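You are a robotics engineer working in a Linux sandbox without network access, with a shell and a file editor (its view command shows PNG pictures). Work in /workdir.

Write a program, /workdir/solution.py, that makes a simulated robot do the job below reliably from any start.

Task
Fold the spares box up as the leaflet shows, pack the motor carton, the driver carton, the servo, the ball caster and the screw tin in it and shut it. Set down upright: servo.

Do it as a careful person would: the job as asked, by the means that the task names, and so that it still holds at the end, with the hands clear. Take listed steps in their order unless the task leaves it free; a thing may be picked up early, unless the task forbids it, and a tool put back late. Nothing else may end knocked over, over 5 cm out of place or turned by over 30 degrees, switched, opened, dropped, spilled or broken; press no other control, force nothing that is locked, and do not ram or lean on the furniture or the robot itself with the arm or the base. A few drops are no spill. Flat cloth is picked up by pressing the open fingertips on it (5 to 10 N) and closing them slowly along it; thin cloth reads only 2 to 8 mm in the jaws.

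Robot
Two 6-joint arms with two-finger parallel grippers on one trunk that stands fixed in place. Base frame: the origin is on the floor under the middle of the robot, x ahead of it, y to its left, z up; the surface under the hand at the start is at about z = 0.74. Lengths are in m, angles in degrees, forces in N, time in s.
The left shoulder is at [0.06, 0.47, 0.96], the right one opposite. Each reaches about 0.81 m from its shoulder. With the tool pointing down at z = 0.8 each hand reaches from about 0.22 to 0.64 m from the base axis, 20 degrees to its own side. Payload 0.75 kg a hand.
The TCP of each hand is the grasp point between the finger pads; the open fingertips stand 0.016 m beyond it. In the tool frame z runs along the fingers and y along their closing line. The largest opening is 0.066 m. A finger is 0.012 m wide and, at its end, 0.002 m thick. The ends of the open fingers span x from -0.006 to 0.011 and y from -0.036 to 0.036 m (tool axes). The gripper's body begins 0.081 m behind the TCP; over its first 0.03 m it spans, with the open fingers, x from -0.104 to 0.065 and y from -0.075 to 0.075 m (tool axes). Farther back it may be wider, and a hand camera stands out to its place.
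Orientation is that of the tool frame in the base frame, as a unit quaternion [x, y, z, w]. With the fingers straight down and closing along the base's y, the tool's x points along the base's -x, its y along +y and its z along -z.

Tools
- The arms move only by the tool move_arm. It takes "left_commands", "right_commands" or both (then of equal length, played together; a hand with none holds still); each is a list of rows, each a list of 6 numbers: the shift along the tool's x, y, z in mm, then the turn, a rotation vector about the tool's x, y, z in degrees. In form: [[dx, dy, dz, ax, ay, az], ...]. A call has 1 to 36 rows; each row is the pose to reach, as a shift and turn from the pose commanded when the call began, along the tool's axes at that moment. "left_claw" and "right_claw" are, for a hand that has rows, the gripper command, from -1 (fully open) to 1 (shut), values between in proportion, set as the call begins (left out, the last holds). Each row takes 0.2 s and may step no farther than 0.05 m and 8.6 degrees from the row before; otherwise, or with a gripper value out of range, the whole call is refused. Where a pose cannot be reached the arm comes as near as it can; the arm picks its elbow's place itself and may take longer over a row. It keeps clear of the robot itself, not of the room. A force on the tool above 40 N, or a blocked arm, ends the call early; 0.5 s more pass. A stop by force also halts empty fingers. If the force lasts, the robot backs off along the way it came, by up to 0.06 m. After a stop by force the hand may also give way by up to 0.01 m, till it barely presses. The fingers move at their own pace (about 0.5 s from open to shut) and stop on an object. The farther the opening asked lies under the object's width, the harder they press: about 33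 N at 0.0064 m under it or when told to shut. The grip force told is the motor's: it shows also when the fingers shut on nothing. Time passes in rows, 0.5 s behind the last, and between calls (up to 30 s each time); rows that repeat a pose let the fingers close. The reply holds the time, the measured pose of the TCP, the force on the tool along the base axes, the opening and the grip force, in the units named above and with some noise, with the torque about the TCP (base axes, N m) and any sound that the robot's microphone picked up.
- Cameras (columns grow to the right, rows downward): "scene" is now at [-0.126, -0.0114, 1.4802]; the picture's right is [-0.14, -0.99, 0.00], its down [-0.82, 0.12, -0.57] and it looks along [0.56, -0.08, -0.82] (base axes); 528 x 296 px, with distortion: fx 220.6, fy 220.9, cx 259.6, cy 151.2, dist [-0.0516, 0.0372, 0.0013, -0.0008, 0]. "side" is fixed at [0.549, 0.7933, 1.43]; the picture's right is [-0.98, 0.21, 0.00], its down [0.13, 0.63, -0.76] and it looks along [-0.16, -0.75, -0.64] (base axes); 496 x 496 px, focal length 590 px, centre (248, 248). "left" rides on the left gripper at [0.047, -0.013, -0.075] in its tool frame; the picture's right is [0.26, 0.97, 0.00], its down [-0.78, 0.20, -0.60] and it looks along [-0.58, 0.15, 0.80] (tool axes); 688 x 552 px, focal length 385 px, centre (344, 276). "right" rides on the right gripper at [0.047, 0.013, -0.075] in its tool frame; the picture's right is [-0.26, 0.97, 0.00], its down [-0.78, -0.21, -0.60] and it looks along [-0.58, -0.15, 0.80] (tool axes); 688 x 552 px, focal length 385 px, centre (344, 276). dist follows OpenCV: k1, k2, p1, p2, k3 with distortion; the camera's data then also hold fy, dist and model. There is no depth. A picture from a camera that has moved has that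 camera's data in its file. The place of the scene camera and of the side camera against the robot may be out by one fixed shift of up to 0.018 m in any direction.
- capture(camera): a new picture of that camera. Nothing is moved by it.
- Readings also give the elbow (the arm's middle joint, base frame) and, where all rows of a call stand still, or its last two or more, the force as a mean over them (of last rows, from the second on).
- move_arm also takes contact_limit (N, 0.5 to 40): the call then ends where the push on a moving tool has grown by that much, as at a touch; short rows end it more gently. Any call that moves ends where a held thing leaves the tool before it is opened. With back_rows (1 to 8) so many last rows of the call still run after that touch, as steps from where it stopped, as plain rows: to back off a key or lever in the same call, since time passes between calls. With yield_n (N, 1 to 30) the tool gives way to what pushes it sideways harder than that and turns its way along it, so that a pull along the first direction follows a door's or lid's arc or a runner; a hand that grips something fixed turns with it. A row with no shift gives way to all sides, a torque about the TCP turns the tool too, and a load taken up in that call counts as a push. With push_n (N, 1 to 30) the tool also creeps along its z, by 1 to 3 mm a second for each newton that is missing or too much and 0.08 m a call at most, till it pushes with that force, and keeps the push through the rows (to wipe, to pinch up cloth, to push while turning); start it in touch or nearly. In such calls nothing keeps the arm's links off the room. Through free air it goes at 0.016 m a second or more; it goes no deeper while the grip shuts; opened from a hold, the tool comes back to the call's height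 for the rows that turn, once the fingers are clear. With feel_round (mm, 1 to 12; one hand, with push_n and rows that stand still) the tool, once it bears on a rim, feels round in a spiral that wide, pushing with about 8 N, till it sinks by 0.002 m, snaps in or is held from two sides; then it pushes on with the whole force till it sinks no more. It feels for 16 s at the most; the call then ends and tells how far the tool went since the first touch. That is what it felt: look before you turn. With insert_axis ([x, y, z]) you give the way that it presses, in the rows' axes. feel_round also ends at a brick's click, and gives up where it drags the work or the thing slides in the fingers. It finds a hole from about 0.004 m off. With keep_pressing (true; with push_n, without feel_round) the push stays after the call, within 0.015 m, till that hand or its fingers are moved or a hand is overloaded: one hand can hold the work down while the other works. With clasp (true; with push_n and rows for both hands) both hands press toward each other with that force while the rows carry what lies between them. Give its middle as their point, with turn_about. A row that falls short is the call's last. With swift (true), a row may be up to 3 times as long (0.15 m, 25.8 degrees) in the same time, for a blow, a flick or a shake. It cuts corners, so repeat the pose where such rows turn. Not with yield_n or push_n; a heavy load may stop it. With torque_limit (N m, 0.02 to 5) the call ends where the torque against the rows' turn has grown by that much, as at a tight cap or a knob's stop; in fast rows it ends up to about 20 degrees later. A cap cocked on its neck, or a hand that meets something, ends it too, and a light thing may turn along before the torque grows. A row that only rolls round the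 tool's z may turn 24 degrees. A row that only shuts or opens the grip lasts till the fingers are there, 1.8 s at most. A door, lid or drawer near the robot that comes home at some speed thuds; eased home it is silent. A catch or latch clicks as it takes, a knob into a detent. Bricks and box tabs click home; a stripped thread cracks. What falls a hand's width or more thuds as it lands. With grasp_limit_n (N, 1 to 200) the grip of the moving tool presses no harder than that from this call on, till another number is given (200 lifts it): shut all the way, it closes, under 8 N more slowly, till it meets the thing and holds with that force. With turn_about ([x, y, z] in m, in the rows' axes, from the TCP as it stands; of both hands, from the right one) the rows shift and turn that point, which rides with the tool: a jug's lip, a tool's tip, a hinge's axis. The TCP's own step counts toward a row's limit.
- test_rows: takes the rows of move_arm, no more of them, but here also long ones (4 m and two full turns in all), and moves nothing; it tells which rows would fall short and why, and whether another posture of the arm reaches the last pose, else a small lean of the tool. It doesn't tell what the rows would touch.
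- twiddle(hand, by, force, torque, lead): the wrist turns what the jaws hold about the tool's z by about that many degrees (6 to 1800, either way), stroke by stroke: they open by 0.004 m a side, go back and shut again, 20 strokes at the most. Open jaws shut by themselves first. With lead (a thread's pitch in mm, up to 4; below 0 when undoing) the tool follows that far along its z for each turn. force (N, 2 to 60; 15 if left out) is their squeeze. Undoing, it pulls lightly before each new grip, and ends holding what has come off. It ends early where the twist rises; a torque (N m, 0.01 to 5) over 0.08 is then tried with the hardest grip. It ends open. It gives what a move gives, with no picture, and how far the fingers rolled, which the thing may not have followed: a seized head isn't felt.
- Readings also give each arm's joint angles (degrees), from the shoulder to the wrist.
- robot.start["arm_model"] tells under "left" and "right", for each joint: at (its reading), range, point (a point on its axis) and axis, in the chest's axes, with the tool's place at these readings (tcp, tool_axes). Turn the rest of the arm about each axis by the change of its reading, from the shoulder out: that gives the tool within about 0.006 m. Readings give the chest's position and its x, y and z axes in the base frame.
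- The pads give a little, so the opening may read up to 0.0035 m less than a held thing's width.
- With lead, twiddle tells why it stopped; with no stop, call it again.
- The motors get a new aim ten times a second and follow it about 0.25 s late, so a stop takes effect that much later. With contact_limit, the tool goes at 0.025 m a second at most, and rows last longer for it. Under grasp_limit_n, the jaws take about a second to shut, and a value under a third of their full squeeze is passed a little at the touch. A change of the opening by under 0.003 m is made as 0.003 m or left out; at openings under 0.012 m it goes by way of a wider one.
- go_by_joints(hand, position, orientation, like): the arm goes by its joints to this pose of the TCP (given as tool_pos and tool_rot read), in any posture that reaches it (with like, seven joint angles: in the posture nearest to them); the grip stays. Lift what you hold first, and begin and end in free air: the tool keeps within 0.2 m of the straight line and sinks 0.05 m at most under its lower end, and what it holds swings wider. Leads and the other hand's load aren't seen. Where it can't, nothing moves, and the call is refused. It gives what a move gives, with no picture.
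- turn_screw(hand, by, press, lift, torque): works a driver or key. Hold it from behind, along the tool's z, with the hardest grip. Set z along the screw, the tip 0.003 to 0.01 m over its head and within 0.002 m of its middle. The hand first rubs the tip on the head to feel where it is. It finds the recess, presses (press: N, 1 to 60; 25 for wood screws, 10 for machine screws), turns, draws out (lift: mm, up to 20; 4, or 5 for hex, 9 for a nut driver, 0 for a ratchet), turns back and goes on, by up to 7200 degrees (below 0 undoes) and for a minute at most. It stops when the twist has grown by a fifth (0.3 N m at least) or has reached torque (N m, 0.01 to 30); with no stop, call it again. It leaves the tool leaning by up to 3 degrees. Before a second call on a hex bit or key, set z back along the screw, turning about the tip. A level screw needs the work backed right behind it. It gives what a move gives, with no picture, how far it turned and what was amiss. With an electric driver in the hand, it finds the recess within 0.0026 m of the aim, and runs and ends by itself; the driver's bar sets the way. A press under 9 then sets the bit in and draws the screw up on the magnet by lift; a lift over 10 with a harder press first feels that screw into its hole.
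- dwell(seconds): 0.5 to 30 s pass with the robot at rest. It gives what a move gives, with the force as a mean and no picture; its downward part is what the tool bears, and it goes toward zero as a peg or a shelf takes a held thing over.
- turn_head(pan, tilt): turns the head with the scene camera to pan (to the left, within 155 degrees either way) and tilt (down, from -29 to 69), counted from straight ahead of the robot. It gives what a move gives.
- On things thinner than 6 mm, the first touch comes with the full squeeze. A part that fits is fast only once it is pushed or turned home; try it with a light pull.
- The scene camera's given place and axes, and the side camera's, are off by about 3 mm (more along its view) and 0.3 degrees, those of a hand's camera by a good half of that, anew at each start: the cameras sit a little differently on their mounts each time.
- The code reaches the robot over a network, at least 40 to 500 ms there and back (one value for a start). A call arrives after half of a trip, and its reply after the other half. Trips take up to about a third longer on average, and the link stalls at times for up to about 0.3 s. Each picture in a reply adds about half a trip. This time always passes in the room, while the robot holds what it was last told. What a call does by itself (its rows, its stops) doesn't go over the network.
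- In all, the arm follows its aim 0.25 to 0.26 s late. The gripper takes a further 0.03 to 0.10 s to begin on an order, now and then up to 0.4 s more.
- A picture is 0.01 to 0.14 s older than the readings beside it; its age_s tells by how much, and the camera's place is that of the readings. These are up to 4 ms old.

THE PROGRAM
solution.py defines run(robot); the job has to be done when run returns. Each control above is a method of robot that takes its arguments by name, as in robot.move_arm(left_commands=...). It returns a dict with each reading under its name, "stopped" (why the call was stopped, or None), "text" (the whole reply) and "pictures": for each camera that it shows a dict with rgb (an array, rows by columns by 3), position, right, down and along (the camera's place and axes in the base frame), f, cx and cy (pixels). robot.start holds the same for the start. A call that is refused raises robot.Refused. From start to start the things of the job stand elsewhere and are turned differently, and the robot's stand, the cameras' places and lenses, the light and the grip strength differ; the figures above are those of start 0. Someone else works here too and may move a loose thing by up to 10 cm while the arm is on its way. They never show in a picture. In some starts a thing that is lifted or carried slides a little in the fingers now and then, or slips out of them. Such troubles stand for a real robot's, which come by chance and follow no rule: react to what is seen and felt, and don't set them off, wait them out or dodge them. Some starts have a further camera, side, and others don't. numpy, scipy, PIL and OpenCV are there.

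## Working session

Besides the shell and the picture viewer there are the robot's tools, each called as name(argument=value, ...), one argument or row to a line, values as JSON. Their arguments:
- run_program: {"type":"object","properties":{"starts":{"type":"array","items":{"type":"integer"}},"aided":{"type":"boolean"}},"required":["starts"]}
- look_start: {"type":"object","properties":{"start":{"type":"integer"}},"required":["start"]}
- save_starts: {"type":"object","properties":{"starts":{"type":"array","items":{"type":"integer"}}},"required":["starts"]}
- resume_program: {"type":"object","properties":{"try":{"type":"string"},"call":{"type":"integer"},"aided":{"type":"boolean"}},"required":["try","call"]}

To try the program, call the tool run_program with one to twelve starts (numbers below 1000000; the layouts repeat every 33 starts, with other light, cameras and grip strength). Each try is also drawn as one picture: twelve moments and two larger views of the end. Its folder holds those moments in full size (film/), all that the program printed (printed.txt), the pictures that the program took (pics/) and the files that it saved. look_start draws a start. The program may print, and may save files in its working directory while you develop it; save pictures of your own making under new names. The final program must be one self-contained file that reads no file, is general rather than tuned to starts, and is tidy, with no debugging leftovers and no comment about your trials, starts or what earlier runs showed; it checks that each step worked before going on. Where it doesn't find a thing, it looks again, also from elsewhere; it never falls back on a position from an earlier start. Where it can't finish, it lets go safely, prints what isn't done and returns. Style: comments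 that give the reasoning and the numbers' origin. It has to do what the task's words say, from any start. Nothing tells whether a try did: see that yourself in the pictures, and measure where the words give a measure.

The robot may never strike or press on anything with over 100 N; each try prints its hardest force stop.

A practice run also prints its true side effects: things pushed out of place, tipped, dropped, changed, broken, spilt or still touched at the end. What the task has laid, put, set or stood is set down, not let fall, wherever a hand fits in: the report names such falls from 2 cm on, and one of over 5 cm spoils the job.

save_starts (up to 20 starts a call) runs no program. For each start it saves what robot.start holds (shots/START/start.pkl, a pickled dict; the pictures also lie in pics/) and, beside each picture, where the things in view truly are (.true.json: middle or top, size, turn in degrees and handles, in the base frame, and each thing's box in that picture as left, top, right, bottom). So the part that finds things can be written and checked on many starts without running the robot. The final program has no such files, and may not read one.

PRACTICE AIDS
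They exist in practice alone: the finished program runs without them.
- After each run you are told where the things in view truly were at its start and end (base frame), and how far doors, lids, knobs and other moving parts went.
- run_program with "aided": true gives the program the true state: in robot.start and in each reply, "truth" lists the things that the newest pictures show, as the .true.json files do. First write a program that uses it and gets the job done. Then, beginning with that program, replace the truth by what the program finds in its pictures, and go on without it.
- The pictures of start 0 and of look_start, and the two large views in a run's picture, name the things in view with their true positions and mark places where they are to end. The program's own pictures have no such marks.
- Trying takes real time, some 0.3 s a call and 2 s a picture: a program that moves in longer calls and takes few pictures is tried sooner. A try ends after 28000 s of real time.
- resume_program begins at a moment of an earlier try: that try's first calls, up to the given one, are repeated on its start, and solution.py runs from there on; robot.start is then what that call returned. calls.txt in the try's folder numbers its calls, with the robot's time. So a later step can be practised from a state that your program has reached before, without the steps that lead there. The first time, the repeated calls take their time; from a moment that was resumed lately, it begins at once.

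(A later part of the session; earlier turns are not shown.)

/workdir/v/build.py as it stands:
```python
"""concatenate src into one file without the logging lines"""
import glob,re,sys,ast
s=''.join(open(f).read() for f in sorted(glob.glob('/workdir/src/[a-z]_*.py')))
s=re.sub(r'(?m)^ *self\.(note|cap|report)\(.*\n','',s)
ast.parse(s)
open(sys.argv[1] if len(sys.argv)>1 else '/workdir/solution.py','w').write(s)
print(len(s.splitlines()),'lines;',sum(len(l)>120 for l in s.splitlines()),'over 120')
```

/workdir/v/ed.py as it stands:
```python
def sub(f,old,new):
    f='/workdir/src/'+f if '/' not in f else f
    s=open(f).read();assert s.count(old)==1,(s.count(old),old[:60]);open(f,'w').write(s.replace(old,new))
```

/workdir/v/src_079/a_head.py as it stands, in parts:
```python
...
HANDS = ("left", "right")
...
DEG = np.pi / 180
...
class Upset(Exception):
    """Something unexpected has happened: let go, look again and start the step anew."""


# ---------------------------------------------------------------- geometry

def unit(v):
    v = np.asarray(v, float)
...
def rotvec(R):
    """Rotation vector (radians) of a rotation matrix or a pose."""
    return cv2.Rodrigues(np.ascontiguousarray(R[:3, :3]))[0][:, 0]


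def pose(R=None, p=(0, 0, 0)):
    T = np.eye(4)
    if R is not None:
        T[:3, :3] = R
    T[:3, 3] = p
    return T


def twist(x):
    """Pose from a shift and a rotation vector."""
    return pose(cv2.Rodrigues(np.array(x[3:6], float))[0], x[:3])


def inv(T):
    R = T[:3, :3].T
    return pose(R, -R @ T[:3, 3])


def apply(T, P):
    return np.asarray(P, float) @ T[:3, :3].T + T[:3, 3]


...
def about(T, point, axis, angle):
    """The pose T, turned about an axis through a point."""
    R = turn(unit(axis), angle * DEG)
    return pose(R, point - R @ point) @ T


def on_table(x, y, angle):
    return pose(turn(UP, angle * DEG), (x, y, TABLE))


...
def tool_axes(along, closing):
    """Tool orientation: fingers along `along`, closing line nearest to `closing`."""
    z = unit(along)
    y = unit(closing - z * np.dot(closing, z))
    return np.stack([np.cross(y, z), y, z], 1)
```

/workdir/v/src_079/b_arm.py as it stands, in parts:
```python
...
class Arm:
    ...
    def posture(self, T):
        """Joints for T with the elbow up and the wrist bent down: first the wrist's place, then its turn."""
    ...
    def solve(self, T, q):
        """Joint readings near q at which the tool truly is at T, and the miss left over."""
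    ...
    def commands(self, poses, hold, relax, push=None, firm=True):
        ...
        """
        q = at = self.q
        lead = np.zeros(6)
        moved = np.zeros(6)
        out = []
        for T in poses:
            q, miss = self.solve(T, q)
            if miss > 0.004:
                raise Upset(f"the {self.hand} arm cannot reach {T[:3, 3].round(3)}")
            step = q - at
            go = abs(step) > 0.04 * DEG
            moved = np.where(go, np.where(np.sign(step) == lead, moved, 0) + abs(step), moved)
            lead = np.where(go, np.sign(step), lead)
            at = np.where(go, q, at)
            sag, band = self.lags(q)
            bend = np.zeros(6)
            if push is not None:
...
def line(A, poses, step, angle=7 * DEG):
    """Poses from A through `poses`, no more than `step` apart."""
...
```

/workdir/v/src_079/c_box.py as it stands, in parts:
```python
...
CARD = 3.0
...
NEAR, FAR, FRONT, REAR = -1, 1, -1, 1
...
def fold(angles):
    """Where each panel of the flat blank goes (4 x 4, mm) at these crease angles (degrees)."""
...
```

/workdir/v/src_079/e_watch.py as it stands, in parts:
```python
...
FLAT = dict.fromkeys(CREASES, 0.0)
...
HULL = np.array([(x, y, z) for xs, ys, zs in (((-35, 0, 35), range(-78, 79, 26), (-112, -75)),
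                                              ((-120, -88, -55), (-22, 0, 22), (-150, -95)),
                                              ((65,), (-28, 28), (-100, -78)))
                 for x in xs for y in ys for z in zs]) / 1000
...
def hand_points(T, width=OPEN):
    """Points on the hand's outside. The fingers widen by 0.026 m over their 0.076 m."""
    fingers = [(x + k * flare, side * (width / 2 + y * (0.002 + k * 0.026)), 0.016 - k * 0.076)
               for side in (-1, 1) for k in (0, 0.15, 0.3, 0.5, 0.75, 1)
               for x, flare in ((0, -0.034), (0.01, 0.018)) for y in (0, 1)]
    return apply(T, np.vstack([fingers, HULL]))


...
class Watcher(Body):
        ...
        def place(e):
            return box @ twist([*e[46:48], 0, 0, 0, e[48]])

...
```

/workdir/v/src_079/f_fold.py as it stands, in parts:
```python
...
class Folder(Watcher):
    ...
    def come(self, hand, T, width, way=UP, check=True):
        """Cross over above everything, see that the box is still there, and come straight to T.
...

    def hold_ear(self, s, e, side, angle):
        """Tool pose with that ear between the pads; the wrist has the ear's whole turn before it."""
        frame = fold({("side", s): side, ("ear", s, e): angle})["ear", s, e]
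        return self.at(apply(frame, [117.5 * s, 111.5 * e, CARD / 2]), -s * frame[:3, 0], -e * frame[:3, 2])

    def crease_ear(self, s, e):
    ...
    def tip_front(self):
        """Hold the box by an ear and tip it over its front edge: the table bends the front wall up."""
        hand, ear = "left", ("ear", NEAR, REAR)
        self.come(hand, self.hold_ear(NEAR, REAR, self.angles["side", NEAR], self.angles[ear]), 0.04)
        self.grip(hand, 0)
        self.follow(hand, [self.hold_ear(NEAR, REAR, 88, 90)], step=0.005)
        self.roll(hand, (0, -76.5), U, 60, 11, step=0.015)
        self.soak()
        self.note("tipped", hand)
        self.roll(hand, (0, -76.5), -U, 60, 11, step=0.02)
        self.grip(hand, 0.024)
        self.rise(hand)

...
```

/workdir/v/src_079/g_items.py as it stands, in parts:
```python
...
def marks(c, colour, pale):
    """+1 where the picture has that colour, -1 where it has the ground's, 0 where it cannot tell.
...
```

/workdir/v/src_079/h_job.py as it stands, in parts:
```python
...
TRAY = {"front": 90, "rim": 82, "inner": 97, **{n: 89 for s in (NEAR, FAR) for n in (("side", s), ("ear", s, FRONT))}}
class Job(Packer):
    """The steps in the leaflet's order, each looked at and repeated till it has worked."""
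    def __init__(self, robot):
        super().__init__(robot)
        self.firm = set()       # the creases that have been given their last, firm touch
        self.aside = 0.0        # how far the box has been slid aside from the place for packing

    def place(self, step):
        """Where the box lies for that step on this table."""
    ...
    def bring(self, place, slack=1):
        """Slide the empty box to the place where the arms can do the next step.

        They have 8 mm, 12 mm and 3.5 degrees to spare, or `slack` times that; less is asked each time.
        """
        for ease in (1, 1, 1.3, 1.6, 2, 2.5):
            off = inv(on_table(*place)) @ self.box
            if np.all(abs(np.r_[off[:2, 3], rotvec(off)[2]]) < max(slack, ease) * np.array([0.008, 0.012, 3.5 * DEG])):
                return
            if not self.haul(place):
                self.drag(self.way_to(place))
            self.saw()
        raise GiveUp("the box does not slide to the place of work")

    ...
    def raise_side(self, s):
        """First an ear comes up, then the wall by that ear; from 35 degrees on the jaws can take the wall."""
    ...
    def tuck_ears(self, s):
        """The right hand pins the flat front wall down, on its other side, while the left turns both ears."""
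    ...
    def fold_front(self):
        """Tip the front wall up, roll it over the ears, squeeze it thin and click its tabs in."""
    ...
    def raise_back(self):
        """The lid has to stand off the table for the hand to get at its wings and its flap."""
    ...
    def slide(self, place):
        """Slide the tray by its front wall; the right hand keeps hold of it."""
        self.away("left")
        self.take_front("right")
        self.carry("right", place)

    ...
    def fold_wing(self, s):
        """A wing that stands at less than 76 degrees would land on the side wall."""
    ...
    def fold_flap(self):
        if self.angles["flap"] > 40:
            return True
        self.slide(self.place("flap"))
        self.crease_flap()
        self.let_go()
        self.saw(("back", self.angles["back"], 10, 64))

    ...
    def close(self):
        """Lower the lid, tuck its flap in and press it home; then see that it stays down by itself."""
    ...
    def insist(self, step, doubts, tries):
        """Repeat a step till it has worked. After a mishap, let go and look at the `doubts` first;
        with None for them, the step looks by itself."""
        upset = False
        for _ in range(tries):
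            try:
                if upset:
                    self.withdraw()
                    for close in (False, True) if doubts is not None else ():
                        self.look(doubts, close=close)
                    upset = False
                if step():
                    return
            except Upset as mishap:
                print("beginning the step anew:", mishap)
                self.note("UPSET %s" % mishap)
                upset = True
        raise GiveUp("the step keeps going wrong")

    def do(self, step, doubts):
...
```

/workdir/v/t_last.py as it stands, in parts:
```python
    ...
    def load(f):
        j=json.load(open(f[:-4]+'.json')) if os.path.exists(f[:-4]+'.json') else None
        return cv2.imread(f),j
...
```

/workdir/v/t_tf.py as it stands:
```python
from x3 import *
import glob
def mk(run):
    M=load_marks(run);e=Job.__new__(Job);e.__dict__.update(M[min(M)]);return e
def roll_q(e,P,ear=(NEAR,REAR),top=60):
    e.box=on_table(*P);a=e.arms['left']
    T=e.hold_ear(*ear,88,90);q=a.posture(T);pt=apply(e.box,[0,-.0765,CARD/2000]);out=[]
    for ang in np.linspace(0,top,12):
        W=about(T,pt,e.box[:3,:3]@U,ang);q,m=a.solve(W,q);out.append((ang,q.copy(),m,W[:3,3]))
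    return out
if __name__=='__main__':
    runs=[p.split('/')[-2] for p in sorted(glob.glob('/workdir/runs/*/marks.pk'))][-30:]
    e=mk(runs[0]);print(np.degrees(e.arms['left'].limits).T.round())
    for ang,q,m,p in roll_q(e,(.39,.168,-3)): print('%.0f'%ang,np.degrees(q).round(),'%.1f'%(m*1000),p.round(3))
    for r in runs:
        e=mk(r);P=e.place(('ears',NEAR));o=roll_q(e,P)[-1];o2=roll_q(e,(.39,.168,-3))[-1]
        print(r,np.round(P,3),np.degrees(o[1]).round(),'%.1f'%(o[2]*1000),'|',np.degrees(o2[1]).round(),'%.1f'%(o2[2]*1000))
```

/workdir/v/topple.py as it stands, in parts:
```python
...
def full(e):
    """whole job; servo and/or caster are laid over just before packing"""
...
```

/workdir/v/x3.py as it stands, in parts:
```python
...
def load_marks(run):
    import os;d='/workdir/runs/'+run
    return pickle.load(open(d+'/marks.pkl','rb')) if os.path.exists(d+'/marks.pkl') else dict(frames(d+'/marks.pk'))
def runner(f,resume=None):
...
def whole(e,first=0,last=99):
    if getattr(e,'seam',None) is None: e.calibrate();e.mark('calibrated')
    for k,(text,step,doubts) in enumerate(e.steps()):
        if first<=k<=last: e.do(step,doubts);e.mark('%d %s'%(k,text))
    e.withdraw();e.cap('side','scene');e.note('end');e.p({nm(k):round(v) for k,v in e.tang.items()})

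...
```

```bash
cd /workdir/v; cat > t_marg.py <<'E'
from x3 import *
import glob,sys,inspect,collections
class R0:
    def dwell(s,**k): pass
class D(Job):
    def take(s,r): pass
    def note(s,*a): pass
    def cap(s,*a): pass
    def check_box(s,*a): pass
    def look(s,*a,**k): pass
    def covered(s): return False
    def who(s):
        f=sys._getframe();n=None
        while f:
            if f.f_code.co_name in MOVES: return f.f_code.co_name
            f=f.f_back
    def go(s,h,T,q,kind):
        a=s.arms[h];a.q,m=a.solve(T,q);a.goal=T
        sp=np.minimum(a.q-a.limits[:,0],a.limits[:,1]-a.q)/DEG;j=int(sp.argmin())
        v=sp[j] if m<0.0005 else -m*1000
        k=(s.step,s.who(),h[0],kind)
        if v<s.res.get(k,(99,))[0]: s.res[k]=(v,j,s.tag)
    def follow(s,h,poses,step=0.03,width=None,onward=False,**k):
        a=s.arms[h]
        for T in line(a.now,poses,0.05,15*DEG): s.go(h,T,a.q,'f')
        if width is not None: a.width=max(width,0.008)
    def press(s,h,poses,push,most=20,width=None): s.follow(h,poses,width=width);return np.array(push,float)
    def settle(s,*a,**k): return True
    def travel(s,h,T): s.jump(h,T)
    def jump(s,h,T): s.go(h,T,s.arms[h].posture(T),'j')
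    def grip(s,h,w,**k): s.arms[h].width=0.038 if w==0.013 else max(w,0.008)
    def bring(s,place,slack=1):
        s.box=on_table(*place)@twist(np.r_[s.off[:2]*slack*[.008,.012],0,0,0,s.off[2]*slack*3.5*DEG])
    def carry(s,h,place):
        Job.carry(s,h,place)
MOVES='raise_ear tip_side crease_side crease_ear pin tip_front hold_side roll_front squeeze_front lock_tabs leave_front tip_back crease_wing crease_flap lift_lid stop_box lower_lid tuck_flap press_home seat_rim slide let_go tuck_ears close fold_front'.split()
def mk(run):
    M=load_marks(run);e=D.__new__(D);e.__dict__.update(M[min(M)]);e.robot=R0();e.firm=set();return e
S78={('side',NEAR):78,('side',FAR):78};EARS={('ear',s,x):80 for s in (-1,1) for x in (-1,1)}
def sides(s):
    def f(e):
        for a,b in ((0,0),(0,20),(42,15)): e.angles.update({('side',s):a,('ear',s,REAR):b});e.raise_side(s)
    return f
def ears(s): return lambda e: e.tuck_ears(s)
def at(step,f):
    def g(e): e.bring(e.place(step));f(e)
    return g
LID={**EARS,**TRAY,'back':35}
STEPS={'sideN':({},sides(NEAR)),'sideF':({('side',NEAR):78},sides(FAR)),'earsF':({**S78,('ear',FAR,REAR):15},ears(FAR)),'earsN':({**S78,('ear',NEAR,REAR):15},ears(NEAR)),'tipf':({**S78,**EARS},lambda e:e.fold_front()),
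 'front':({**S78,**EARS,'front':17},lambda e:e.fold_front()),'back':({**EARS,**TRAY},lambda e:e.raise_back()),'wingN':(LID,at('back',lambda e:e.fold_wing(NEAR))),
 'wingF':(LID,at(('wing',NEAR),lambda e:e.fold_wing(FAR))),'flap':(LID,at(('wing',FAR),lambda e:e.fold_flap())),'close':({**LID,'flap':62},at('pack',lambda e:e.close()))}
def test(e,step,off,res,tag):
    e.angles={**FLAT,**STEPS[step][0]};e.firm=set();e.clicks=0;e.off=np.array(off,float);e.res=res;e.step=step;e.tag=tag
    for h in HANDS: e.arms[h].q=e.arms[h].posture(pose(tool_axes([0.1,0,-1],V),[0.33,0.5*e.arms[h].side,1.02]))
    try: STEPS[step][1](e)
    except Upset as u: pass
if __name__=='__main__':
    part=int(sys.argv[1]);only=sys.argv[2:] or list(STEPS)
    runs=[p.split('/')[-2] for p in sorted(glob.glob('/workdir/runs/07*/marks.pk'))][part::2]
    rng=np.random.default_rng(part);allr=collections.defaultdict(list)
    for r in runs:
        e=mk(r)
        for step in only:
            for k in range(2):
                off=rng.choice([-1,1],3);res={};test(e,step,off,res,(r,off.tolist(),round(e.edge,3)))
                for key,v in res.items(): allr[key].append(v)
    pickle.dump(dict(allr),open('marg%d.pkl'%part,'wb'))
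E
cat > t_marg2.py <<'E'
import pickle,collections,numpy as np
A=collections.defaultdict(list)
for p in (0,1):
    for k,v in pickle.load(open('/workdir/v/marg%d.pkl'%p,'rb')).items(): A[k]+=v
for k,v in A.items():
    v.sort(key=lambda x:x[0]);m=np.array([x[0] for x in v])
    if m[0]<8: print(k,'n',len(m),'min %.1f j%d'%v[0][:2],v[0][2],'p10 %.1f med %.1f'%(np.percentile(m,10),np.median(m)),'fail',int((m<-4).sum()),'atlimit',int((m<0.1).sum()))
E
time (OMP_NUM_THREADS=1 timeout 560 python t_marg.py 0 & OMP_NUM_THREADS=1 timeout 560 python t_marg.py 1; wait); python t_marg2.py
```

```text
('sideF', 'raise_ear', 'l', 'f') n 112 min 2.9 j1 ('076_start1022', [1, -1, -1], np.float64(0.294)) p10 7.5 med 10.3 fail 0 atlimit 0
('sideF', 'crease_side', 'l', 'j') n 112 min 5.7 j1 ('076_start1022', [1, -1, -1], np.float64(0.294)) p10 13.3 med 26.9 fail 0 atlimit 0
('sideF', 'crease_side', 'l', 'f') n 112 min 2.0 j1 ('076_start1022', [1, -1, -1], np.float64(0.294)) p10 8.9 med 21.2 fail 0 atlimit 0
('earsF', 'crease_ear', 'l', 'j') n 112 min -66.0 j1 ('071_start157', [1, -1, -1], np.float64(0.25)) p10 0.5 med 10.5 fail 10 atlimit 10
('earsF', 'crease_ear', 'l', 'f') n 112 min -151.5 j1 ('072_start136', [1, -1, -1], np.float64(0.246)) p10 -7.4 med 7.6 fail 13 atlimit 20
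('earsN', 'pin', 'r', 'f') n 112 min 2.7 j1 ('074_start1011', [1, 1, 1], np.float64(0.242)) p10 5.8 med 11.1 fail 0 atlimit 0
('earsN', 'tuck_ears', 'r', 'f') n 112 min 6.9 j1 ('074_start1011', [1, 1, 1], np.float64(0.242)) p10 10.0 med 15.3 fail 0 atlimit 0
('tipf', 'tip_front', 'l', 'f') n 112 min -40.1 j4 ('072_start130', [1, -1, 1], np.float64(0.242)) p10 -19.4 med 3.8 fail 27 atlimit 33
('front', 'squeeze_front', 'r', 'f') n 112 min 6.9 j1 ('078_start1038', [-1, -1, 1], np.float64(0.242)) p10 7.3 med 8.0 fail 0 atlimit 0
('back', 'tip_back', 'l', 'j') n 112 min -88.5 j1 ('074_start1015', [-1, -1, 1], np.float64(0.25)) p10 -56.4 med 14.3 fail 37 atlimit 37
('back', 'tip_back', 'l', 'f') n 112 min -622.0 j1 ('072_start134', [1, -1, -1], np.float64(0.25)) p10 -606.6 med 7.5 fail 38 atlimit 38
('flap', 'slide', 'r', 'f') n 112 min 7.2 j1 ('078_start1038', [1, 1, 1], np.float64(0.242)) p10 8.7 med 13.9 fail 0 atlimit 0
real	1m34.870s
user	3m1.843s
sys	0m0.475s
```

```bash
cd /workdir; grep -h -A1 "^[0-9]* tipped.*front=" runs/07*/log.txt | grep -o "look.*front=[0-9/]*" | grep -o "front=[0-9/]*" | sort | uniq -c | sort -k2 | tr '\n' ' '; echo; grep -n -B3 -A14 "tipped.*front=" runs/078_start1040/log.txt | cut -c1-200 | head -50
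```

```text
      1 front=16/14       2 front=17/14       1 front=17/15       2 front=18/16       1 front=19/16       2 front=19/17       1 front=19/18       3 front=20/18       2 front=21/19       8 front=22/20       5 front=23/21       1 front=24/21       8 front=24/22       1 front=25/22       7 front=25/23       1 front=26/23      10 front=26/24       1 front=8/6 
62-381 ear over (0.385 0.168 -4) tip[-68, -44, 30] F[0, 1, -1] w2.0 nS=86 nFE=140
63-390 look err(0.7 0.8 0.1) nS=78/77 nFE=80/78 nBE=80/81 (0.381 0.170 -4)
64-390 MARK 3 turn the near ears in t758
65:399 tipped (0.384 0.120 -2 t51) tip[-54, -27, 148] F[-2, 3, 1] w3.0 front=37 back=-1 nFE=80 nBE=92
66-406 look err(0.5 0.5 -0.1) front=21/19 nBE=80/85 (0.385 0.172 -2)
67-421 look err(-0.3 -0.1 -0.9) nBE=80/85 (0.389 0.079 0)
68-431 third (0.393 0.078 -1 t1) tip[-16, -123, 71] F[4, 1, -1] w0.0 nS=89 front=52 rim=7 back=0 nFE=87 nBE=85 inner=6
69-433 half (0.393 0.078 -1) tip[-18, -110, 70] F[-2, -3, -2] w43.6 nS=88 front=74 nFE=88 fFE=85
70-434   press [-2. -1.  1.] [2. 3. 1.] (0.393 0.078 -1) tip[-18, -92, 70] F[-7, -12, 5] w43.6 front=85 nFE=89 fS=76 fFE=88
71-435   press [-2. -1.  0.] [1. 1. 2.] (0.393 0.078 -1) tip[-19, -80, 68] F[-8, -11, 6] w43.6 front=91 rim=10 inner=8 fFE=92
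72-436   press [-2. -2. -0.] [1. 1. 2.] (0.393 0.078 -1) tip[-19, -69, 62] F[-9, -12, 8] w43.9 rim=22 nFE=92 inner=13 fFE=94
73-437   press [-2. -1. -1.] [1. 1. 3.] (0.393 0.078 -1) tip[-19, -63, 58] F[-8, -11, 7] w43.9 rim=32 fFE=96
74-438   press [-2.  0. -3.] [1. 0. 4.] (0.393 0.078 -1) tip[-19, -60, 54] F[-6, -11, 6] w44.2 rim=45 fS=78 fFE=100
75-439   press [-1.  0. -4.] [0. 1. 2.] (0.393 0.078 -1) tip[-20, -58, 48] F[-7, -12, 7] w44.2 rim=61 fS=82 fFE=104
76-440   press [-1.  0. -5.] [0. 1. 2.] (0.393 0.078 -1) tip[-20, -57, 43] F[-6, -11, 6] w44.2 rim=70 fS=85 fFE=105
77-441   press [-1.  0. -5.] [-0.  1.  1.] (0.393 0.078 -1) tip[-20, -58, 37] F[-7, -11, 6] w44.6 rim=82 nFE=90 fS=88 fFE=102
78-442   press [-1. -0. -5.] [-1.  2.  1.] (0.393 0.078 -1) tip[-21, -60, 37] F[-8, -12, 6] w35.0 front=88 rim=90 inner=12 fS=90 fFE=96
79-443   press [-1. -1. -5.] [-1.  2.  1.] (0.393 0.078 -1) tip[-21, -61, 30] F[4, 5, 10] w35.0 nS=90 rim=97 inner=18 fS=91 fFE=93
```

```bash
cd /workdir; for k in "1 raise the far" "2 turn the far" "3 turn the near" "4 roll"; do echo "== after $k"; for f in runs/07[1-8]*/log.txt; do grep -B12 "MARK $k" $f | grep " look " | tail -1 | grep -o "([-0-9. ]*)$"; done | tr -d '()' | python -c "
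import sys,numpy as np
A=np.array([l.split() for l in sys.stdin],float);print(len(A));print(np.percentile(A,[0,5,50,95,100],axis=0).round(3))"; done; sed -n 1,12p v/ed.py; cat v/sab.py | head -60
```

```text
== after 1 raise the far
56
[[0.373 0.168 3.   ]
 [0.373 0.169 4.   ]
 [0.382 0.17  4.   ]
 [0.384 0.172 4.   ]
 [0.394 0.172 5.   ]]
== after 2 turn the far
56
[[0.348 0.176 1.   ]
 [0.351 0.177 1.75 ]
 [0.355 0.18  3.   ]
 [0.36  0.183 5.   ]
 [0.395 0.231 5.   ]]
== after 3 turn the near
56
[[ 0.381  0.168 -6.   ]
 [ 0.382  0.168 -5.   ]
 [ 0.384  0.17  -4.   ]
 [ 0.386  0.172 -3.   ]
 [ 0.392  0.182 -3.   ]]
== after 4 roll
55
[[ 0.386  0.074 -1.   ]
 [ 0.388  0.075 -1.   ]
 [ 0.392  0.076  0.   ]
 [ 0.395  0.081  0.   ]
 [ 0.401  0.082  0.   ]]
def sub(f,old,new):
    f='/workdir/src/'+f if '/' not in f else f
    s=open(f).read();assert s.count(old)==1,(s.count(old),old[:60]);open(f,'w').write(s.replace(old,new))
"""practice only: provoke the two recoveries"""
from x3 import *
from topple import topple
def job(e):
    tuck,stow,k=e.tuck_flap,e.stow,{'home':0,'servo':0}
    def bad_tuck():
        k['home']+=1
        if k['home']>1: return tuck()
        e.follow('right',[e.before_front(45,60),e.at([0,-125,150],-Z,V),e.on_lid(150)],width=OPEN)
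        e.follow('right',[e.on_lid(112)],step=0.008)
        e.follow('left',[e.at([0,78.5,36],lean(0,60),V,fingertip(1,0.06))],step=0.01)
        e.follow("right",[e.on_lid(80)],step=0.008);e.note('SABOTAGE','right')
    def bad_stow(name):
        if name=='servo' and not k['servo']:
            k['servo']=1
            if topple(e,name) and e.find_all([name])==[] and e.inspect(name,e.things[name]) and e.toppled(name):
                for _ in range(2):
                    goals=[(0,e.slot(name)@pose(turn(UP,a*DEG))) for a in (0,180)]
                    plan=e.plan(name,[g for g in e.grasps(name,True) if g.lean<=25],goals)
                    if plan:
                        e.shift(name,*plan);e.packed.add(name);e.shapes[name]=THINGS[name];e.note('SABOTAGE servo laid in');return True
                    e.map_table()
                    if not e.park(name) or not e.inspect(name,e.things[name]): break
            e.note('no servo sabotage');return True
        return stow(name)
    e.tuck_flap=bad_tuck
    state=e.state;e.state=lambda:{a:b for a,b in state().items() if not callable(b)}
    whole(e)
run=runner(job)
```

```bash
cd /workdir/v; cat > e.py <<'E'
from ed import sub
sub('a_head.py','''    """Something unexpected has happened: let go, look again and start the step anew."""
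''','''    """Something unexpected has happened: let go, look again and start the step anew."""


class OutOfReach(Upset):
    """A move was not begun, because one of its poses lies beyond the joints' range."""
''')
sub('b_arm.py','raise Upset(f"the {self.hand} arm cannot reach','raise OutOfReach(f"the {self.hand} arm cannot reach')
sub('f_fold.py','''    def hold_ear(self, s, e, side, angle):
        """Tool pose with that ear between the pads; the wrist has the ear's whole turn before it."""
        frame = fold({("side", s): side, ("ear", s, e): angle})["ear", s, e]
        return self.at(apply(frame, [117.5 * s, 111.5 * e, CARD / 2]), -s * frame[:3, 0], -e * frame[:3, 2])
''','''    def hold_ear(self, s, e, side, angle, askew=0):
        """Tool pose with that ear between the pads; the wrist has the ear's whole turn before it.

        The fingers point straight down the ear, or `askew` towards its free end.
        """
        frame = fold({("side", s): side, ("ear", s, e): angle})["ear", s, e]
        along = frame[:3, :3] @ (-s * U + np.tan(askew * DEG) * e * V)
        return self.at(apply(frame, [117.5 * s, 111.5 * e, CARD / 2]), along, -e * frame[:3, 2])
''')
sub('f_fold.py','''        """Hold the box by an ear and tip it over its front edge: the table bends the front wall up."""
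        hand, ear = "left", ("ear", NEAR, REAR)
        self.come(hand, self.hold_ear(NEAR, REAR, self.angles["side", NEAR], self.angles[ear]), 0.04)
        self.grip(hand, 0)
        self.follow(hand, [self.hold_ear(NEAR, REAR, 88, 90)], step=0.005)
''','''        """Hold the box by an ear and tip it over its front edge: the table bends the front wall up.

        The fingers end up pointing back at the shoulder. Held straight, the wrist would then be at
        the end of its range, so they take the ear askew.
        """
        hand, ear, askew = "left", ("ear", NEAR, REAR), 12
        self.come(hand, self.hold_ear(NEAR, REAR, self.angles["side", NEAR], self.angles[ear], askew), 0.04)
        self.grip(hand, 0)
        self.follow(hand, [self.hold_ear(NEAR, REAR, 88, 90, askew)], step=0.005)
''')
sub('h_job.py','''        self.aside = 0.0        # how far the box has been slid aside from the place for packing
''','''        self.aside = 0.0        # how far the box has been slid aside from the place for packing
        self.cramped = False    # whether an arm has run out of reach in the present step
''')
sub('h_job.py','''        They have 8 mm, 12 mm and 3.5 degrees to spare, or `slack` times that; less is asked each time.
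        """
        for ease in (1, 1, 1.3, 1.6, 2, 2.5):
            off = inv(on_table(*place)) @ self.box
            if np.all(abs(np.r_[off[:2, 3], rotvec(off)[2]]) < max(slack, ease) * np.array([0.008, 0.012, 3.5 * DEG])):
''','''        They mostly have 8 mm, 12 mm and 3.5 degrees to spare, or `slack` times that. If that has
        proved too much, the box is put right on the place. Less is asked after each slide.
        """
        for ease in (0.3, 0.5, 0.8, 1.3, 2, 2.5) if self.cramped else np.maximum(slack, (1, 1, 1.3, 1.6, 2, 2.5)):
            off = inv(on_table(*place)) @ self.box
            if np.all(abs(np.r_[off[:2, 3], rotvec(off)[2]]) < ease * np.array([0.008, 0.012, 3.5 * DEG])):
''')
sub('h_job.py','''        upset = False
        for _ in range(tries):
''','''        upset = self.cramped = False
        for _ in range(tries):
''')
sub('h_job.py','''                upset = True
''','''                upset = True
                self.cramped |= isinstance(mishap, OutOfReach)
''')
E
python e.py; cat > t_tf2.py <<'E'
from t_tf import *
runs=[p.split('/')[-2] for p in sorted(glob.glob('/workdir/runs/07*/marks.pk'))][::2]
E=[mk(r) for r in runs]
for askew in (0,8,12,15,20):
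    for off in ((0,0,0),(.008,-.012,3.5),(-.008,.012,-3.5)):
        sp=[]
        for e in E:
            e.box=on_table(*np.add(e.place(('ears',NEAR)),off));a=e.arms['left']
            T=e.hold_ear(NEAR,REAR,88,90,askew);q=a.posture(T);pt=apply(e.box,[0,-.0765,CARD/2000]);w=np.full(6,99.);lo=999
            for ang in np.linspace(0,60,7):
                q,m=a.solve(about(T,pt,e.box[:3,:3]@U,ang),q);w=np.minimum(w,np.minimum(q-a.limits[:,0],a.limits[:,1]-q)/DEG-m*1000*(np.arange(6)==4));lo=min(lo,q[4]/DEG)
            sp.append([*w,lo])
        print(askew,off,np.min(sp,0).round(),np.median(sp,0).round())
e=E[0];e.box=np.eye(4)
for k in (0,12):
    T=e.hold_ear(NEAR,REAR,78,80,k);P=hand_points(T,0.04)[:-len(HULL)]*1000;print(k,T[:3,2].round(2),T[:3,0].round(2),(P[(P[:,2]<62)]).round().astype(int)[::2].tolist())
E
python t_tf2.py
```

```text
0 (0, 0, 0) [99. 14. 49. 99.  0. 99. 35.] [99. 15. 51. 99.  3. 99. 38.]
0 (0.008, -0.012, 3.5) [ 99.   6.  32.  99. -40.  99.  36.] [ 99.   8.  36.  99. -21.  99.  39.]
0 (-0.008, 0.012, -3.5) [99. 20. 55. 99.  6. 99. 34.] [99. 21. 56. 99.  9. 99. 36.]
8 (0, 0, 0) [99. 18. 52. 99.  7. 99. 26.] [99. 19. 53. 99. 10. 99. 29.]
8 (0.008, -0.012, 3.5) [99. 12. 45. 99.  1. 99. 28.] [99. 13. 47. 99.  4. 99. 31.]
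8 (-0.008, 0.012, -3.5) [99. 24. 49. 99. 12. 99. 24.] [99. 24. 50. 99. 15. 99. 27.]
12 (0, 0, 0) [99. 20. 49. 99. 10. 99. 22.] [99. 21. 50. 99. 13. 99. 25.]
12 (0.008, -0.012, 3.5) [99. 14. 50. 99.  4. 99. 25.] [99. 15. 52. 99.  8. 99. 28.]
12 (-0.008, 0.012, -3.5) [99. 25. 46. 99. 15. 99. 20.] [99. 26. 47. 99. 18. 99. 23.]
15 (0, 0, 0) [99. 22. 47. 99. 13. 99. 20.] [99. 22. 48. 99. 16. 99. 23.]
15 (0.008, -0.012, 3.5) [99. 16. 51. 99.  7. 99. 23.] [99. 17. 52. 99. 10. 99. 25.]
15 (-0.008, 0.012, -3.5) [99. 27. 44. 99. 18. 99. 17.] [99. 27. 45. 99. 20. 99. 20.]
20 (0, 0, 0) [99. 24. 44. 99. 17. 85. 17.] [99. 25. 45. 99. 19. 90. 20.]
20 (0.008, -0.012, 3.5) [99. 18. 48. 99. 11. 83. 21.] [99. 19. 49. 99. 14. 88. 23.]
20 (-0.008, 0.012, -3.5) [99. 29. 41. 99. 21. 87. 14.] [99. 29. 42. 99. 24. 92. 17.]
0 [ 0.21  0.   -0.98] [-0.96 -0.17 -0.2 ] [[-52, 61, 36], [-62, 60, 34], [-50, 62, 49], [-67, 59, 45], [-47, 63, 61], [-72, 59, 56], [-59, 101, 35], [-69, 99, 33], [-56, 102, 47], [-73, 98, 44], [-54, 102, 59], [-78, 98, 54]]
12 [ 0.4   0.04 -0.91] [-0.9  -0.17 -0.4 ] [[-52, 61, 37], [-61, 60, 33], [-52, 62, 50], [-68, 59, 43], [-75, 58, 52], [-59, 101, 36], [-68, 99, 32], [-59, 101, 48], [-75, 98, 41], [-59, 102, 61], [-82, 97, 51]]
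```

```bash
cd /workdir/v; cat > sab2.py <<'E'
"""practice only: provoke the re-placing after a pose out of reach"""
from x3 import *
def job(e):
    def once(name):
        f=getattr(e,name);k=[0]
        def g(*a,**kw):
            k[0]+=1
            if k[0]==1:
                e.note('SABOTAGE '+name);raise OutOfReach('provoked in '+name)
            return f(*a,**kw)
        setattr(e,name,g)
    for n in ('raise_ear','crease_ear','tip_front','tip_back'): once(n)
    state=e.state;e.state=lambda:{a:b for a,b in state().items() if not callable(b)}
    whole(e,0,5)
run=runner(job)
E
python build.py; python lint.py | grep -v "unused .* in "; cp ../solution.py solution_082.py; awk 'length>120' ../solution.py | wc -l
(OMP_NUM_THREADS=1 python t_marg.py 0 tipf & OMP_NUM_THREADS=1 python t_marg.py 1 tipf; wait); python t_marg2.py
printf "import sys; sys.path.insert(0,'/workdir/v')\nfrom sab2 import *\n" > ../solution.py
```

```text
2364 lines; 0 over 120
2364 lines; 0 over 120
never read set()
0
('tipf', 'tip_front', 'l', 'f') n 112 min 4.3 j4 ('076_start1021', [1, -1, 1], np.float64(0.242)) p10 7.1 med 12.3 fail 0 atlimit 0
```

run_program(
  starts=[1065,1032,1021],
  aided=true,
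)

```text
start 1065: the program ran to its end; ended at 1315 s after 708 calls; force stops 0; side effects: none; picture: runs/083_start1065/film.png
truly, at the start (base frame, m): spares box middle [0.404, 0.204, 0.741], turned 0.0 degrees; motor carton middle [0.575, -0.116, 0.755], turned -162.0 degrees; spares box inside top [0.404, 0.205, 0.743], turned 0.0 degrees; driver carton middle [0.545, -0.037, 0.749], turned 163.0 degrees; servo middle [0.46, -0.108, 0.755], turned -75.0 degrees; ball caster middle [0.407, -0.013, 0.751], turned -107.0 degrees; screw tin middle [0.311, -0.057, 0.75], turned -21.0 degrees; spares box left side middle [0.29, 0.205, 0.741], turned to 0.0 degrees (shut 90.0, open 0.0); spares box front wall middle [0.404, 0.104, 0.741], turned to -0.0 degrees (shut 90.0, open 0.0); spares box back wall middle [0.405, 0.303, 0.741], turned to -0.0 degrees (shut 90.0, open 0.0); spares box left front ear middle [0.29, 0.103, 0.741], turned to -0.0 degrees (shut 90.0, open 0.0); spares box left back ear middle [0.291, 0.303, 0.741], turned to 0.0 degrees (shut 90.0, open 0.0); spares box wall top middle [0.403, 0.079, 0.741], turned to -0.0 degrees (shut 90.0, open 0.0); red plug middle [0.331, -0.18, 0.746], turned -90.0 degrees; spares box inner wall middle [0.403, 0.053, 0.741], turned to 0.0 degrees (shut 90.0, open 0.0); orange plug middle [0.331, -0.225, 0.746], turned -90.0 degrees
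truly, at the end (base frame, m): spares box middle [0.374, 0.063, 0.741], turned 0.0 degrees; motor carton middle [0.575, -0.116, 0.755], turned -162.0 degrees; spares box inside top [0.374, 0.064, 0.743], turned 0.0 degrees; driver carton middle [0.592, -0.04, 0.749], turned -158.0 degrees; servo middle [0.401, -0.139, 0.755], turned -180.0 degrees; ball caster middle [0.288, -0.153, 0.751], turned -109.0 degrees; screw tin middle [0.285, -0.209, 0.75], turned -7.0 degrees; spares box lid flap middle [0.372, 0.305, 0.864], turned to 0.3 degrees (shut 90.0, open 0.0); green plug middle [0.331, -0.315, 0.746], turned -90.0 degrees; spares box lid middle [0.373, 0.233, 0.81], turned to 0.4 degrees (shut 90.0, open 0.0); spares box left lid wing middle [0.269, 0.235, 0.812], turned to 0.2 degrees (shut 90.0, open 0.0); green lead middle [0.455, -0.317, 0.743]; yellow plug middle [0.331, -0.27, 0.746], turned -90.0 degrees; spares box right lid wing middle [0.477, 0.236, 0.812], turned to 0.3 degrees (shut 90.0, open 0.0); yellow lead middle [0.455, -0.272, 0.743]; orange plug middle [0.331, -0.225, 0.746], turned -90.0 degrees
truly, parts that move: spares box left side turns from 90 (shut) to 0 (open) degrees: 0 at the start, -0.1 to 130.5 on the way, 88.8 at the end; spares box front wall turns from 90 (shut) to 0 (open) degrees: -0 at the start, -2.2 to 91.1 on the way, 89.5 at the end; spares box back wall turns from 90 (shut) to 0 (open) degrees: -0 at the start, -5.5 to 81.8 on the way, 36 at the end; spares box left front ear turns from 90 (shut) to 0 (open) degrees: -0 at the start, -0.8 to 141.1 on the way, 89.6 at the end; spares box left back ear turns from 90 (shut) to 0 (open) degrees: 0 at the start, 0 to 141.9 on the way, 84.1 at the end; spares box wall top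 turns from 90 (shut) to 0 (open) degrees: -0 at the start, -0.1 to 96.9 on the way, 77.8 at the end; spares box inner wall turns from 90 (shut) to 0 (open) degrees: 0 at the start, 0 to 110.3 on the way, 101 at the end; spares box lid flap turns from 90 (shut) to 0 (open) degrees: 0 at the start, 0 to 0.3 on the way, 0.3 at the end
beginning the step anew: provoked in raise_ear
beginning the step anew: provoked in crease_ear
beginning the step anew: provoked in tip_front
beginning the step anew: provoked in tip_back

start 1032: the program ran to its end; ended at 1386 s after 655 calls; force stops 0; side effects: none; picture: runs/083_start1032/film.png
truly, at the start (base frame, m): spares box middle [0.405, 0.204, 0.741], turned -1.0 degrees; motor carton middle [0.575, -0.116, 0.755], turned -162.0 degrees; spares box inside top [0.405, 0.205, 0.743], turned -1.0 degrees; driver carton middle [0.545, -0.037, 0.749], turned 162.0 degrees; servo middle [0.459, -0.108, 0.755], turned -75.0 degrees; ball caster middle [0.407, -0.014, 0.751], turned -108.0 degrees; screw tin middle [0.311, -0.057, 0.75], turned -21.0 degrees; red plug middle [0.331, -0.18, 0.746], turned -90.0 degrees; red lead middle [0.455, -0.182, 0.743]; orange plug middle [0.331, -0.225, 0.746], turned -90.0 degrees; orange lead middle [0.455, -0.227, 0.743]; yellow plug middle [0.331, -0.27, 0.746], turned -90.0 degrees; yellow lead middle [0.455, -0.272, 0.743]; green plug middle [0.331, -0.315, 0.746], turned -90.0 degrees; spares box left front ear middle [0.29, 0.103, 0.741], turned to -0.0 degrees (shut 90.0, open 0.0); green lead middle [0.455, -0.317, 0.743]
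truly, at the end (base frame, m): spares box middle [0.374, 0.065, 0.741], turned 0.0 degrees; motor carton middle [0.575, -0.116, 0.755], turned -162.0 degrees; spares box inside top [0.374, 0.067, 0.743], turned 0.0 degrees; driver carton middle [0.666, -0.19, 0.749], turned -166.0 degrees; servo middle [0.288, -0.223, 0.755], turned -92.0 degrees; ball caster middle [0.291, -0.151, 0.751], turned -109.0 degrees; screw tin middle [0.419, -0.146, 0.75], turned -3.0 degrees; spares box lid flap middle [0.372, 0.304, 0.869], turned to 0.0 degrees (shut 90.0, open 0.0); green plug middle [0.331, -0.315, 0.746], turned -90.0 degrees; spares box left lid wing middle [0.269, 0.236, 0.815], turned to 0.3 degrees (shut 90.0, open 0.0); spares box lid middle [0.373, 0.234, 0.813], turned to 2.6 degrees (shut 90.0, open 0.0); green lead middle [0.455, -0.317, 0.743]; yellow plug middle [0.331, -0.27, 0.746], turned -90.0 degrees; spares box right lid wing middle [0.477, 0.237, 0.815], turned to 0.3 degrees (shut 90.0, open 0.0); yellow lead middle [0.455, -0.272, 0.743]; orange plug middle [0.331, -0.225, 0.746], turned -90.0 degrees
truly, parts that move: spares box left front ear turns from 90 (shut) to 0 (open) degrees: -0 at the start, -1.3 to 141.5 on the way, 89.6 at the end; spares box lid flap turns from 90 (shut) to 0 (open) degrees: 0 at the start, 0 to 0 on the way, 0 at the end; spares box left lid wing turns from 90 (shut) to 0 (open) degrees: 0 at the start, 0 to 0.5 on the way, 0.3 at the end; spares box lid turns from 90 (shut) to 0 (open) degrees: 0 at the start, -0.5 to 3.2 on the way, 2.6 at the end; spares box left back ear turns from 90 (shut) to 0 (open) degrees: 0 at the start, 0 to 142.1 on the way, 84.3 at the end; spares box right lid wing turns from 90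 (shut) to 0 (open) degrees: 0 at the start, 0 to 0.4 on the way, 0.3 at the end; spares box back wall turns from 90 (shut) to 0 (open) degrees: -0 at the start, -4.2 to 82.8 on the way, 36.1 at the end; spares box left side turns from 90 (shut) to 0 (open) degrees: 0 at the start, -0.1 to 130.4 on the way, 88.8 at the end
beginning the step anew: provoked in raise_ear
beginning the step anew: provoked in crease_ear
beginning the step anew: provoked in tip_front
beginning the step anew: provoked in tip_back

start 1021: the program ran to its end; ended at 1191 s after 705 calls; force stops 0; side effects: none; picture: runs/083_start1021/film.png
truly, at the start (base frame, m): spares box middle [0.383, 0.235, 0.741], turned 16.0 degrees; motor carton middle [0.547, -0.06, 0.755], turned 22.0 degrees; spares box inside top [0.383, 0.237, 0.743], turned 16.0 degrees; driver carton middle [0.403, -0.006, 0.749], turned -151.0 degrees; servo middle [0.293, -0.127, 0.755], turned 9.0 degrees; ball caster middle [0.275, -0.001, 0.751], turned 32.0 degrees; screw tin middle [0.381, -0.098, 0.75], turned -97.0 degrees; red plug middle [0.281, -0.18, 0.746], turned -90.0 degrees; red lead middle [0.405, -0.182, 0.743]; spares box front wall middle [0.411, 0.14, 0.741], turned to -0.0 degrees (shut 90.0, open 0.0); spares box left side middle [0.274, 0.203, 0.741], turned to 0.0 degrees (shut 90.0, open 0.0); orange plug middle [0.281, -0.225, 0.746], turned -90.0 degrees; orange lead middle [0.405, -0.227, 0.743]; spares box wall top middle [0.418, 0.115, 0.741], turned to -0.0 degrees (shut 90.0, open 0.0); spares box left front ear middle [0.302, 0.105, 0.741], turned to -0.0 degrees (shut 90.0, open 0.0); spares box inner wall middle [0.425, 0.09, 0.741], turned to 0.0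 degrees (shut 90.0, open 0.0)
truly, at the end (base frame, m): spares box middle [0.373, 0.059, 0.741], turned 1.0 degrees; motor carton middle [0.416, -0.147, 0.755], turned 0.0 degrees; spares box inside top [0.373, 0.061, 0.743], turned 1.0 degrees; driver carton middle [0.588, -0.054, 0.749], turned -135.0 degrees; servo middle [0.293, -0.127, 0.755], turned 9.0 degrees; ball caster middle [0.64, -0.101, 0.751], turned -31.0 degrees; screw tin middle [0.602, -0.217, 0.75], turned -104.0 degrees; spares box lid flap middle [0.371, 0.297, 0.869], turned to 1.3 degrees (shut 90.0, open 0.0); green plug middle [0.281, -0.315, 0.746], turned -90.0 degrees; green lead middle [0.405, -0.317, 0.743]; spares box lid middle [0.372, 0.228, 0.813], turned to 3.6 degrees (shut 90.0, open 0.0); spares box left lid wing middle [0.268, 0.229, 0.814], turned to 0.3 degrees (shut 90.0, open 0.0); yellow plug middle [0.281, -0.27, 0.746], turned -90.0 degrees; yellow lead middle [0.405, -0.272, 0.743]; spares box right lid wing middle [0.476, 0.231, 0.814], turned to 0.2 degrees (shut 90.0, open 0.0); green plug middle [0.529, -0.315, 0.746], turned -90.0 degrees
truly, parts that move: spares box front wall turns from 90 (shut) to 0 (open) degrees: -0 at the start, -1.8 to 91.3 on the way, 89.5 at the end; spares box left side turns from 90 (shut) to 0 (open) degrees: 0 at the start, -0.1 to 130.6 on the way, 88.7 at the end; spares box wall top turns from 90 (shut) to 0 (open) degrees: -0 at the start, -0.1 to 94.7 on the way, 77.6 at the end; spares box left front ear turns from 90 (shut) to 0 (open) degrees: -0 at the start, -1.4 to 141.8 on the way, 89.6 at the end; spares box inner wall turns from 90 (shut) to 0 (open) degrees: 0 at the start, 0 to 109.4 on the way, 101.3 at the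 end; spares box lid flap turns from 90 (shut) to 0 (open) degrees: 0 at the start, 0 to 1.3 on the way, 1.3 at the end; spares box lid turns from 90 (shut) to 0 (open) degrees: 0 at the start, -0.6 to 3.6 on the way, 3.6 at the end; spares box right lid wing turns from 90 (shut) to 0 (open) degrees: 0 at the start, 0 to 0.3 on the way, 0.2 at the end
beginning the step anew: provoked in raise_ear
beginning the step anew: provoked in crease_ear
beginning the step anew: provoked in tip_front
beginning the step anew: provoked in tip_back
```

```bash
cd /workdir; cp v/solution_082.py solution.py; for d in runs/083_*; do echo "== $d"; grep -A5 "SABOTAGE" $d/log.txt | grep -v "^--" | grep -v "# " | cut -c1-150 | grep -E "SABOTAGE|look|tipped|clamp"; grep -A1 "tipped.*front=3" $d/log.txt | cut -c1-160; done; cd v; python t_last.py 081 1066 1067 1068 1069 1070 1071 1072 1073
```

```text
== runs/083_start1021
212 SABOTAGE raise_ear (0.390 0.158 3) 
216 look err(-1.3 0.5 0.3) nS=5/0 nBE=-0/1 (0.396 0.158 3)
220 look err(-0.6 0.5 0.3) nS=2/0 nBE=-0/1 (0.396 0.158 3)
232 look err(-0.3 0.8 0.1)  (0.398 0.157 2)
486 SABOTAGE crease_ear (0.347 0.181 4) front=-0 fBE=8 fS=77
492 look err(-0.7 0.8 -0.2) fFE=0/-1 fBE=10/8 (0.352 0.180 4)
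496 look err(-1.5 1.3 -0.3) fFE=-1/-1 fBE=9/8 (0.352 0.180 4)
504 ear clamp (0.346 0.179 4) tip[91, 110, 27] F[3, -2, 0] w2.0 fBE=10
567 SABOTAGE tip_front (0.379 0.169 -4) front=-0 nS=78 nFE=80
571 look err(-1.0 0.4 -0.4) front=0/-0 rim=-0/-0 inner=-0/0 (0.385 0.169 -4)
575 look err(-1.7 0.3 -0.5) front=1/-0 rim=0/-0 inner=-0/0 (0.385 0.169 -5)
583 tipped (0.377 0.124 -2 t52) tip[-54, -26, 146] F[1, -3, 0] w3.1 front=40 nS=86 nFE=81 back=-1 nBE=93
661 SABOTAGE tip_back (0.384 0.078 0) inner=100
665 look err(-2.0 -1.7 0.4) rim=82/79 inner=97/100 back=1/0 lid=0/-0 nBE=80/85 (0.389 0.076 0)
669 look err(-0.3 -1.7 -0.1) rim=82/79 inner=97/100 back=-2/0 lid=3/-0 nBE=80/85 (0.390 0.076 -0)
684 look err(0.0 -0.8 0.3) rim=82/79 inner=97/100 nBE=80/85 (0.382 0.060 0)
== runs/083_start1032
195 SABOTAGE raise_ear (0.391 0.163 -1) 
199 look err(-1.6 0.5 -0.3) nS=4/0 nBE=-0/0 (0.395 0.159 -1)
203 look err(-0.8 0.7 -0.3) nS=-1/0 nBE=1/0 (0.396 0.159 -1)
215 look err(-0.2 0.4 -0.1)  (0.395 0.158 -1)
439 SABOTAGE crease_ear (0.349 0.183 4) fBE=8 fS=78 front=-0
445 look err(-0.7 0.6 -0.3) fFE=0/-1 fBE=8/8 (0.354 0.178 4)
449 look err(-1.5 1.3 -0.3) fFE=-1/-1 fBE=9/8 (0.353 0.178 4)
457 ear clamp (0.349 0.183 5) tip[91, 112, 29] F[-4, 2, 0] w1.9 
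523 SABOTAGE tip_front (0.382 0.173 -4) nFE=79 nS=78
527 look err(-1.1 0.5 -0.8) front=0/0 rim=-0/-0 inner=-0/0 (0.386 0.169 -5)
531 look err(-1.6 0.5 -0.9) front=1/0 rim=-0/-0 inner=-0/0 (0.386 0.169 -5)
539 tipped (0.380 0.131 -3 t55) tip[-54, -26, 147] F[1, -4, 1] w2.3 nFE=84 nBE=92 back=-1 nS=86 front=47
609 SABOTAGE tip_back (0.389 0.083 0) inner=98
613 look err(-2.5 -2.2 -0.3) back=1/-0 lid=-0/0 nBE=80/84 (0.392 0.076 -0)
617 look err(-1.6 -2.1 -0.6) back=-1/-0 lid=1/0 nBE=80/84 (0.393 0.076 -0)
632 look err(-1.0 -1.3 -0.4) nBE=80/84 (0.382 0.060 -0)
== runs/083_start1065
205 SABOTAGE raise_ear (0.394 0.162 -1) 
209 look err(-0.9 -0.2 0.1) nS=5/0 nBE=-0/0 (0.396 0.160 -2)
213 look err(-0.1 -0.0 0.2) nS=1/0 nBE=-0/0 (0.397 0.160 -2)
225 look err(0.3 -0.1 0.4)  (0.390 0.159 -1)
462 SABOTAGE crease_ear (0.350 0.182 5) 
468 look err(-0.1 -0.6 0.6) nBE=19/9 fFE=-0/-1 fBE=8/8 (0.351 0.178 4)
472 look err(-1.1 0.1 0.5) nBE=19/9 fFE=-1/-1 fBE=9/8 (0.350 0.178 4)
486 look err(-1.7 -0.1 -0.1) nBE=19/9 (0.351 0.180 4)
568 SABOTAGE tip_front (0.382 0.172 -4) 
571 look err(0.0 -0.0 0.5) front=0/0 rim=-0/-0 inner=-0/0 (0.385 0.170 -4)
575 look err(-0.8 -0.2 0.5) front=1/0 rim=0/-0 inner=-0/0 (0.384 0.170 -4)
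666 SABOTAGE tip_back (0.388 0.084 0) 
669 look err(0.3 -2.2 0.5) back=1/0 lid=0/-0 nBE=80/84 (0.390 0.080 -0)
673 look err(1.8 -2.1 0.3) back=-2/0 lid=2/-0 nBE=80/84 (0.392 0.080 -0)
685 look err(1.7 -1.4 0.0) nBE=80/84 (0.382 0.060 0)
```

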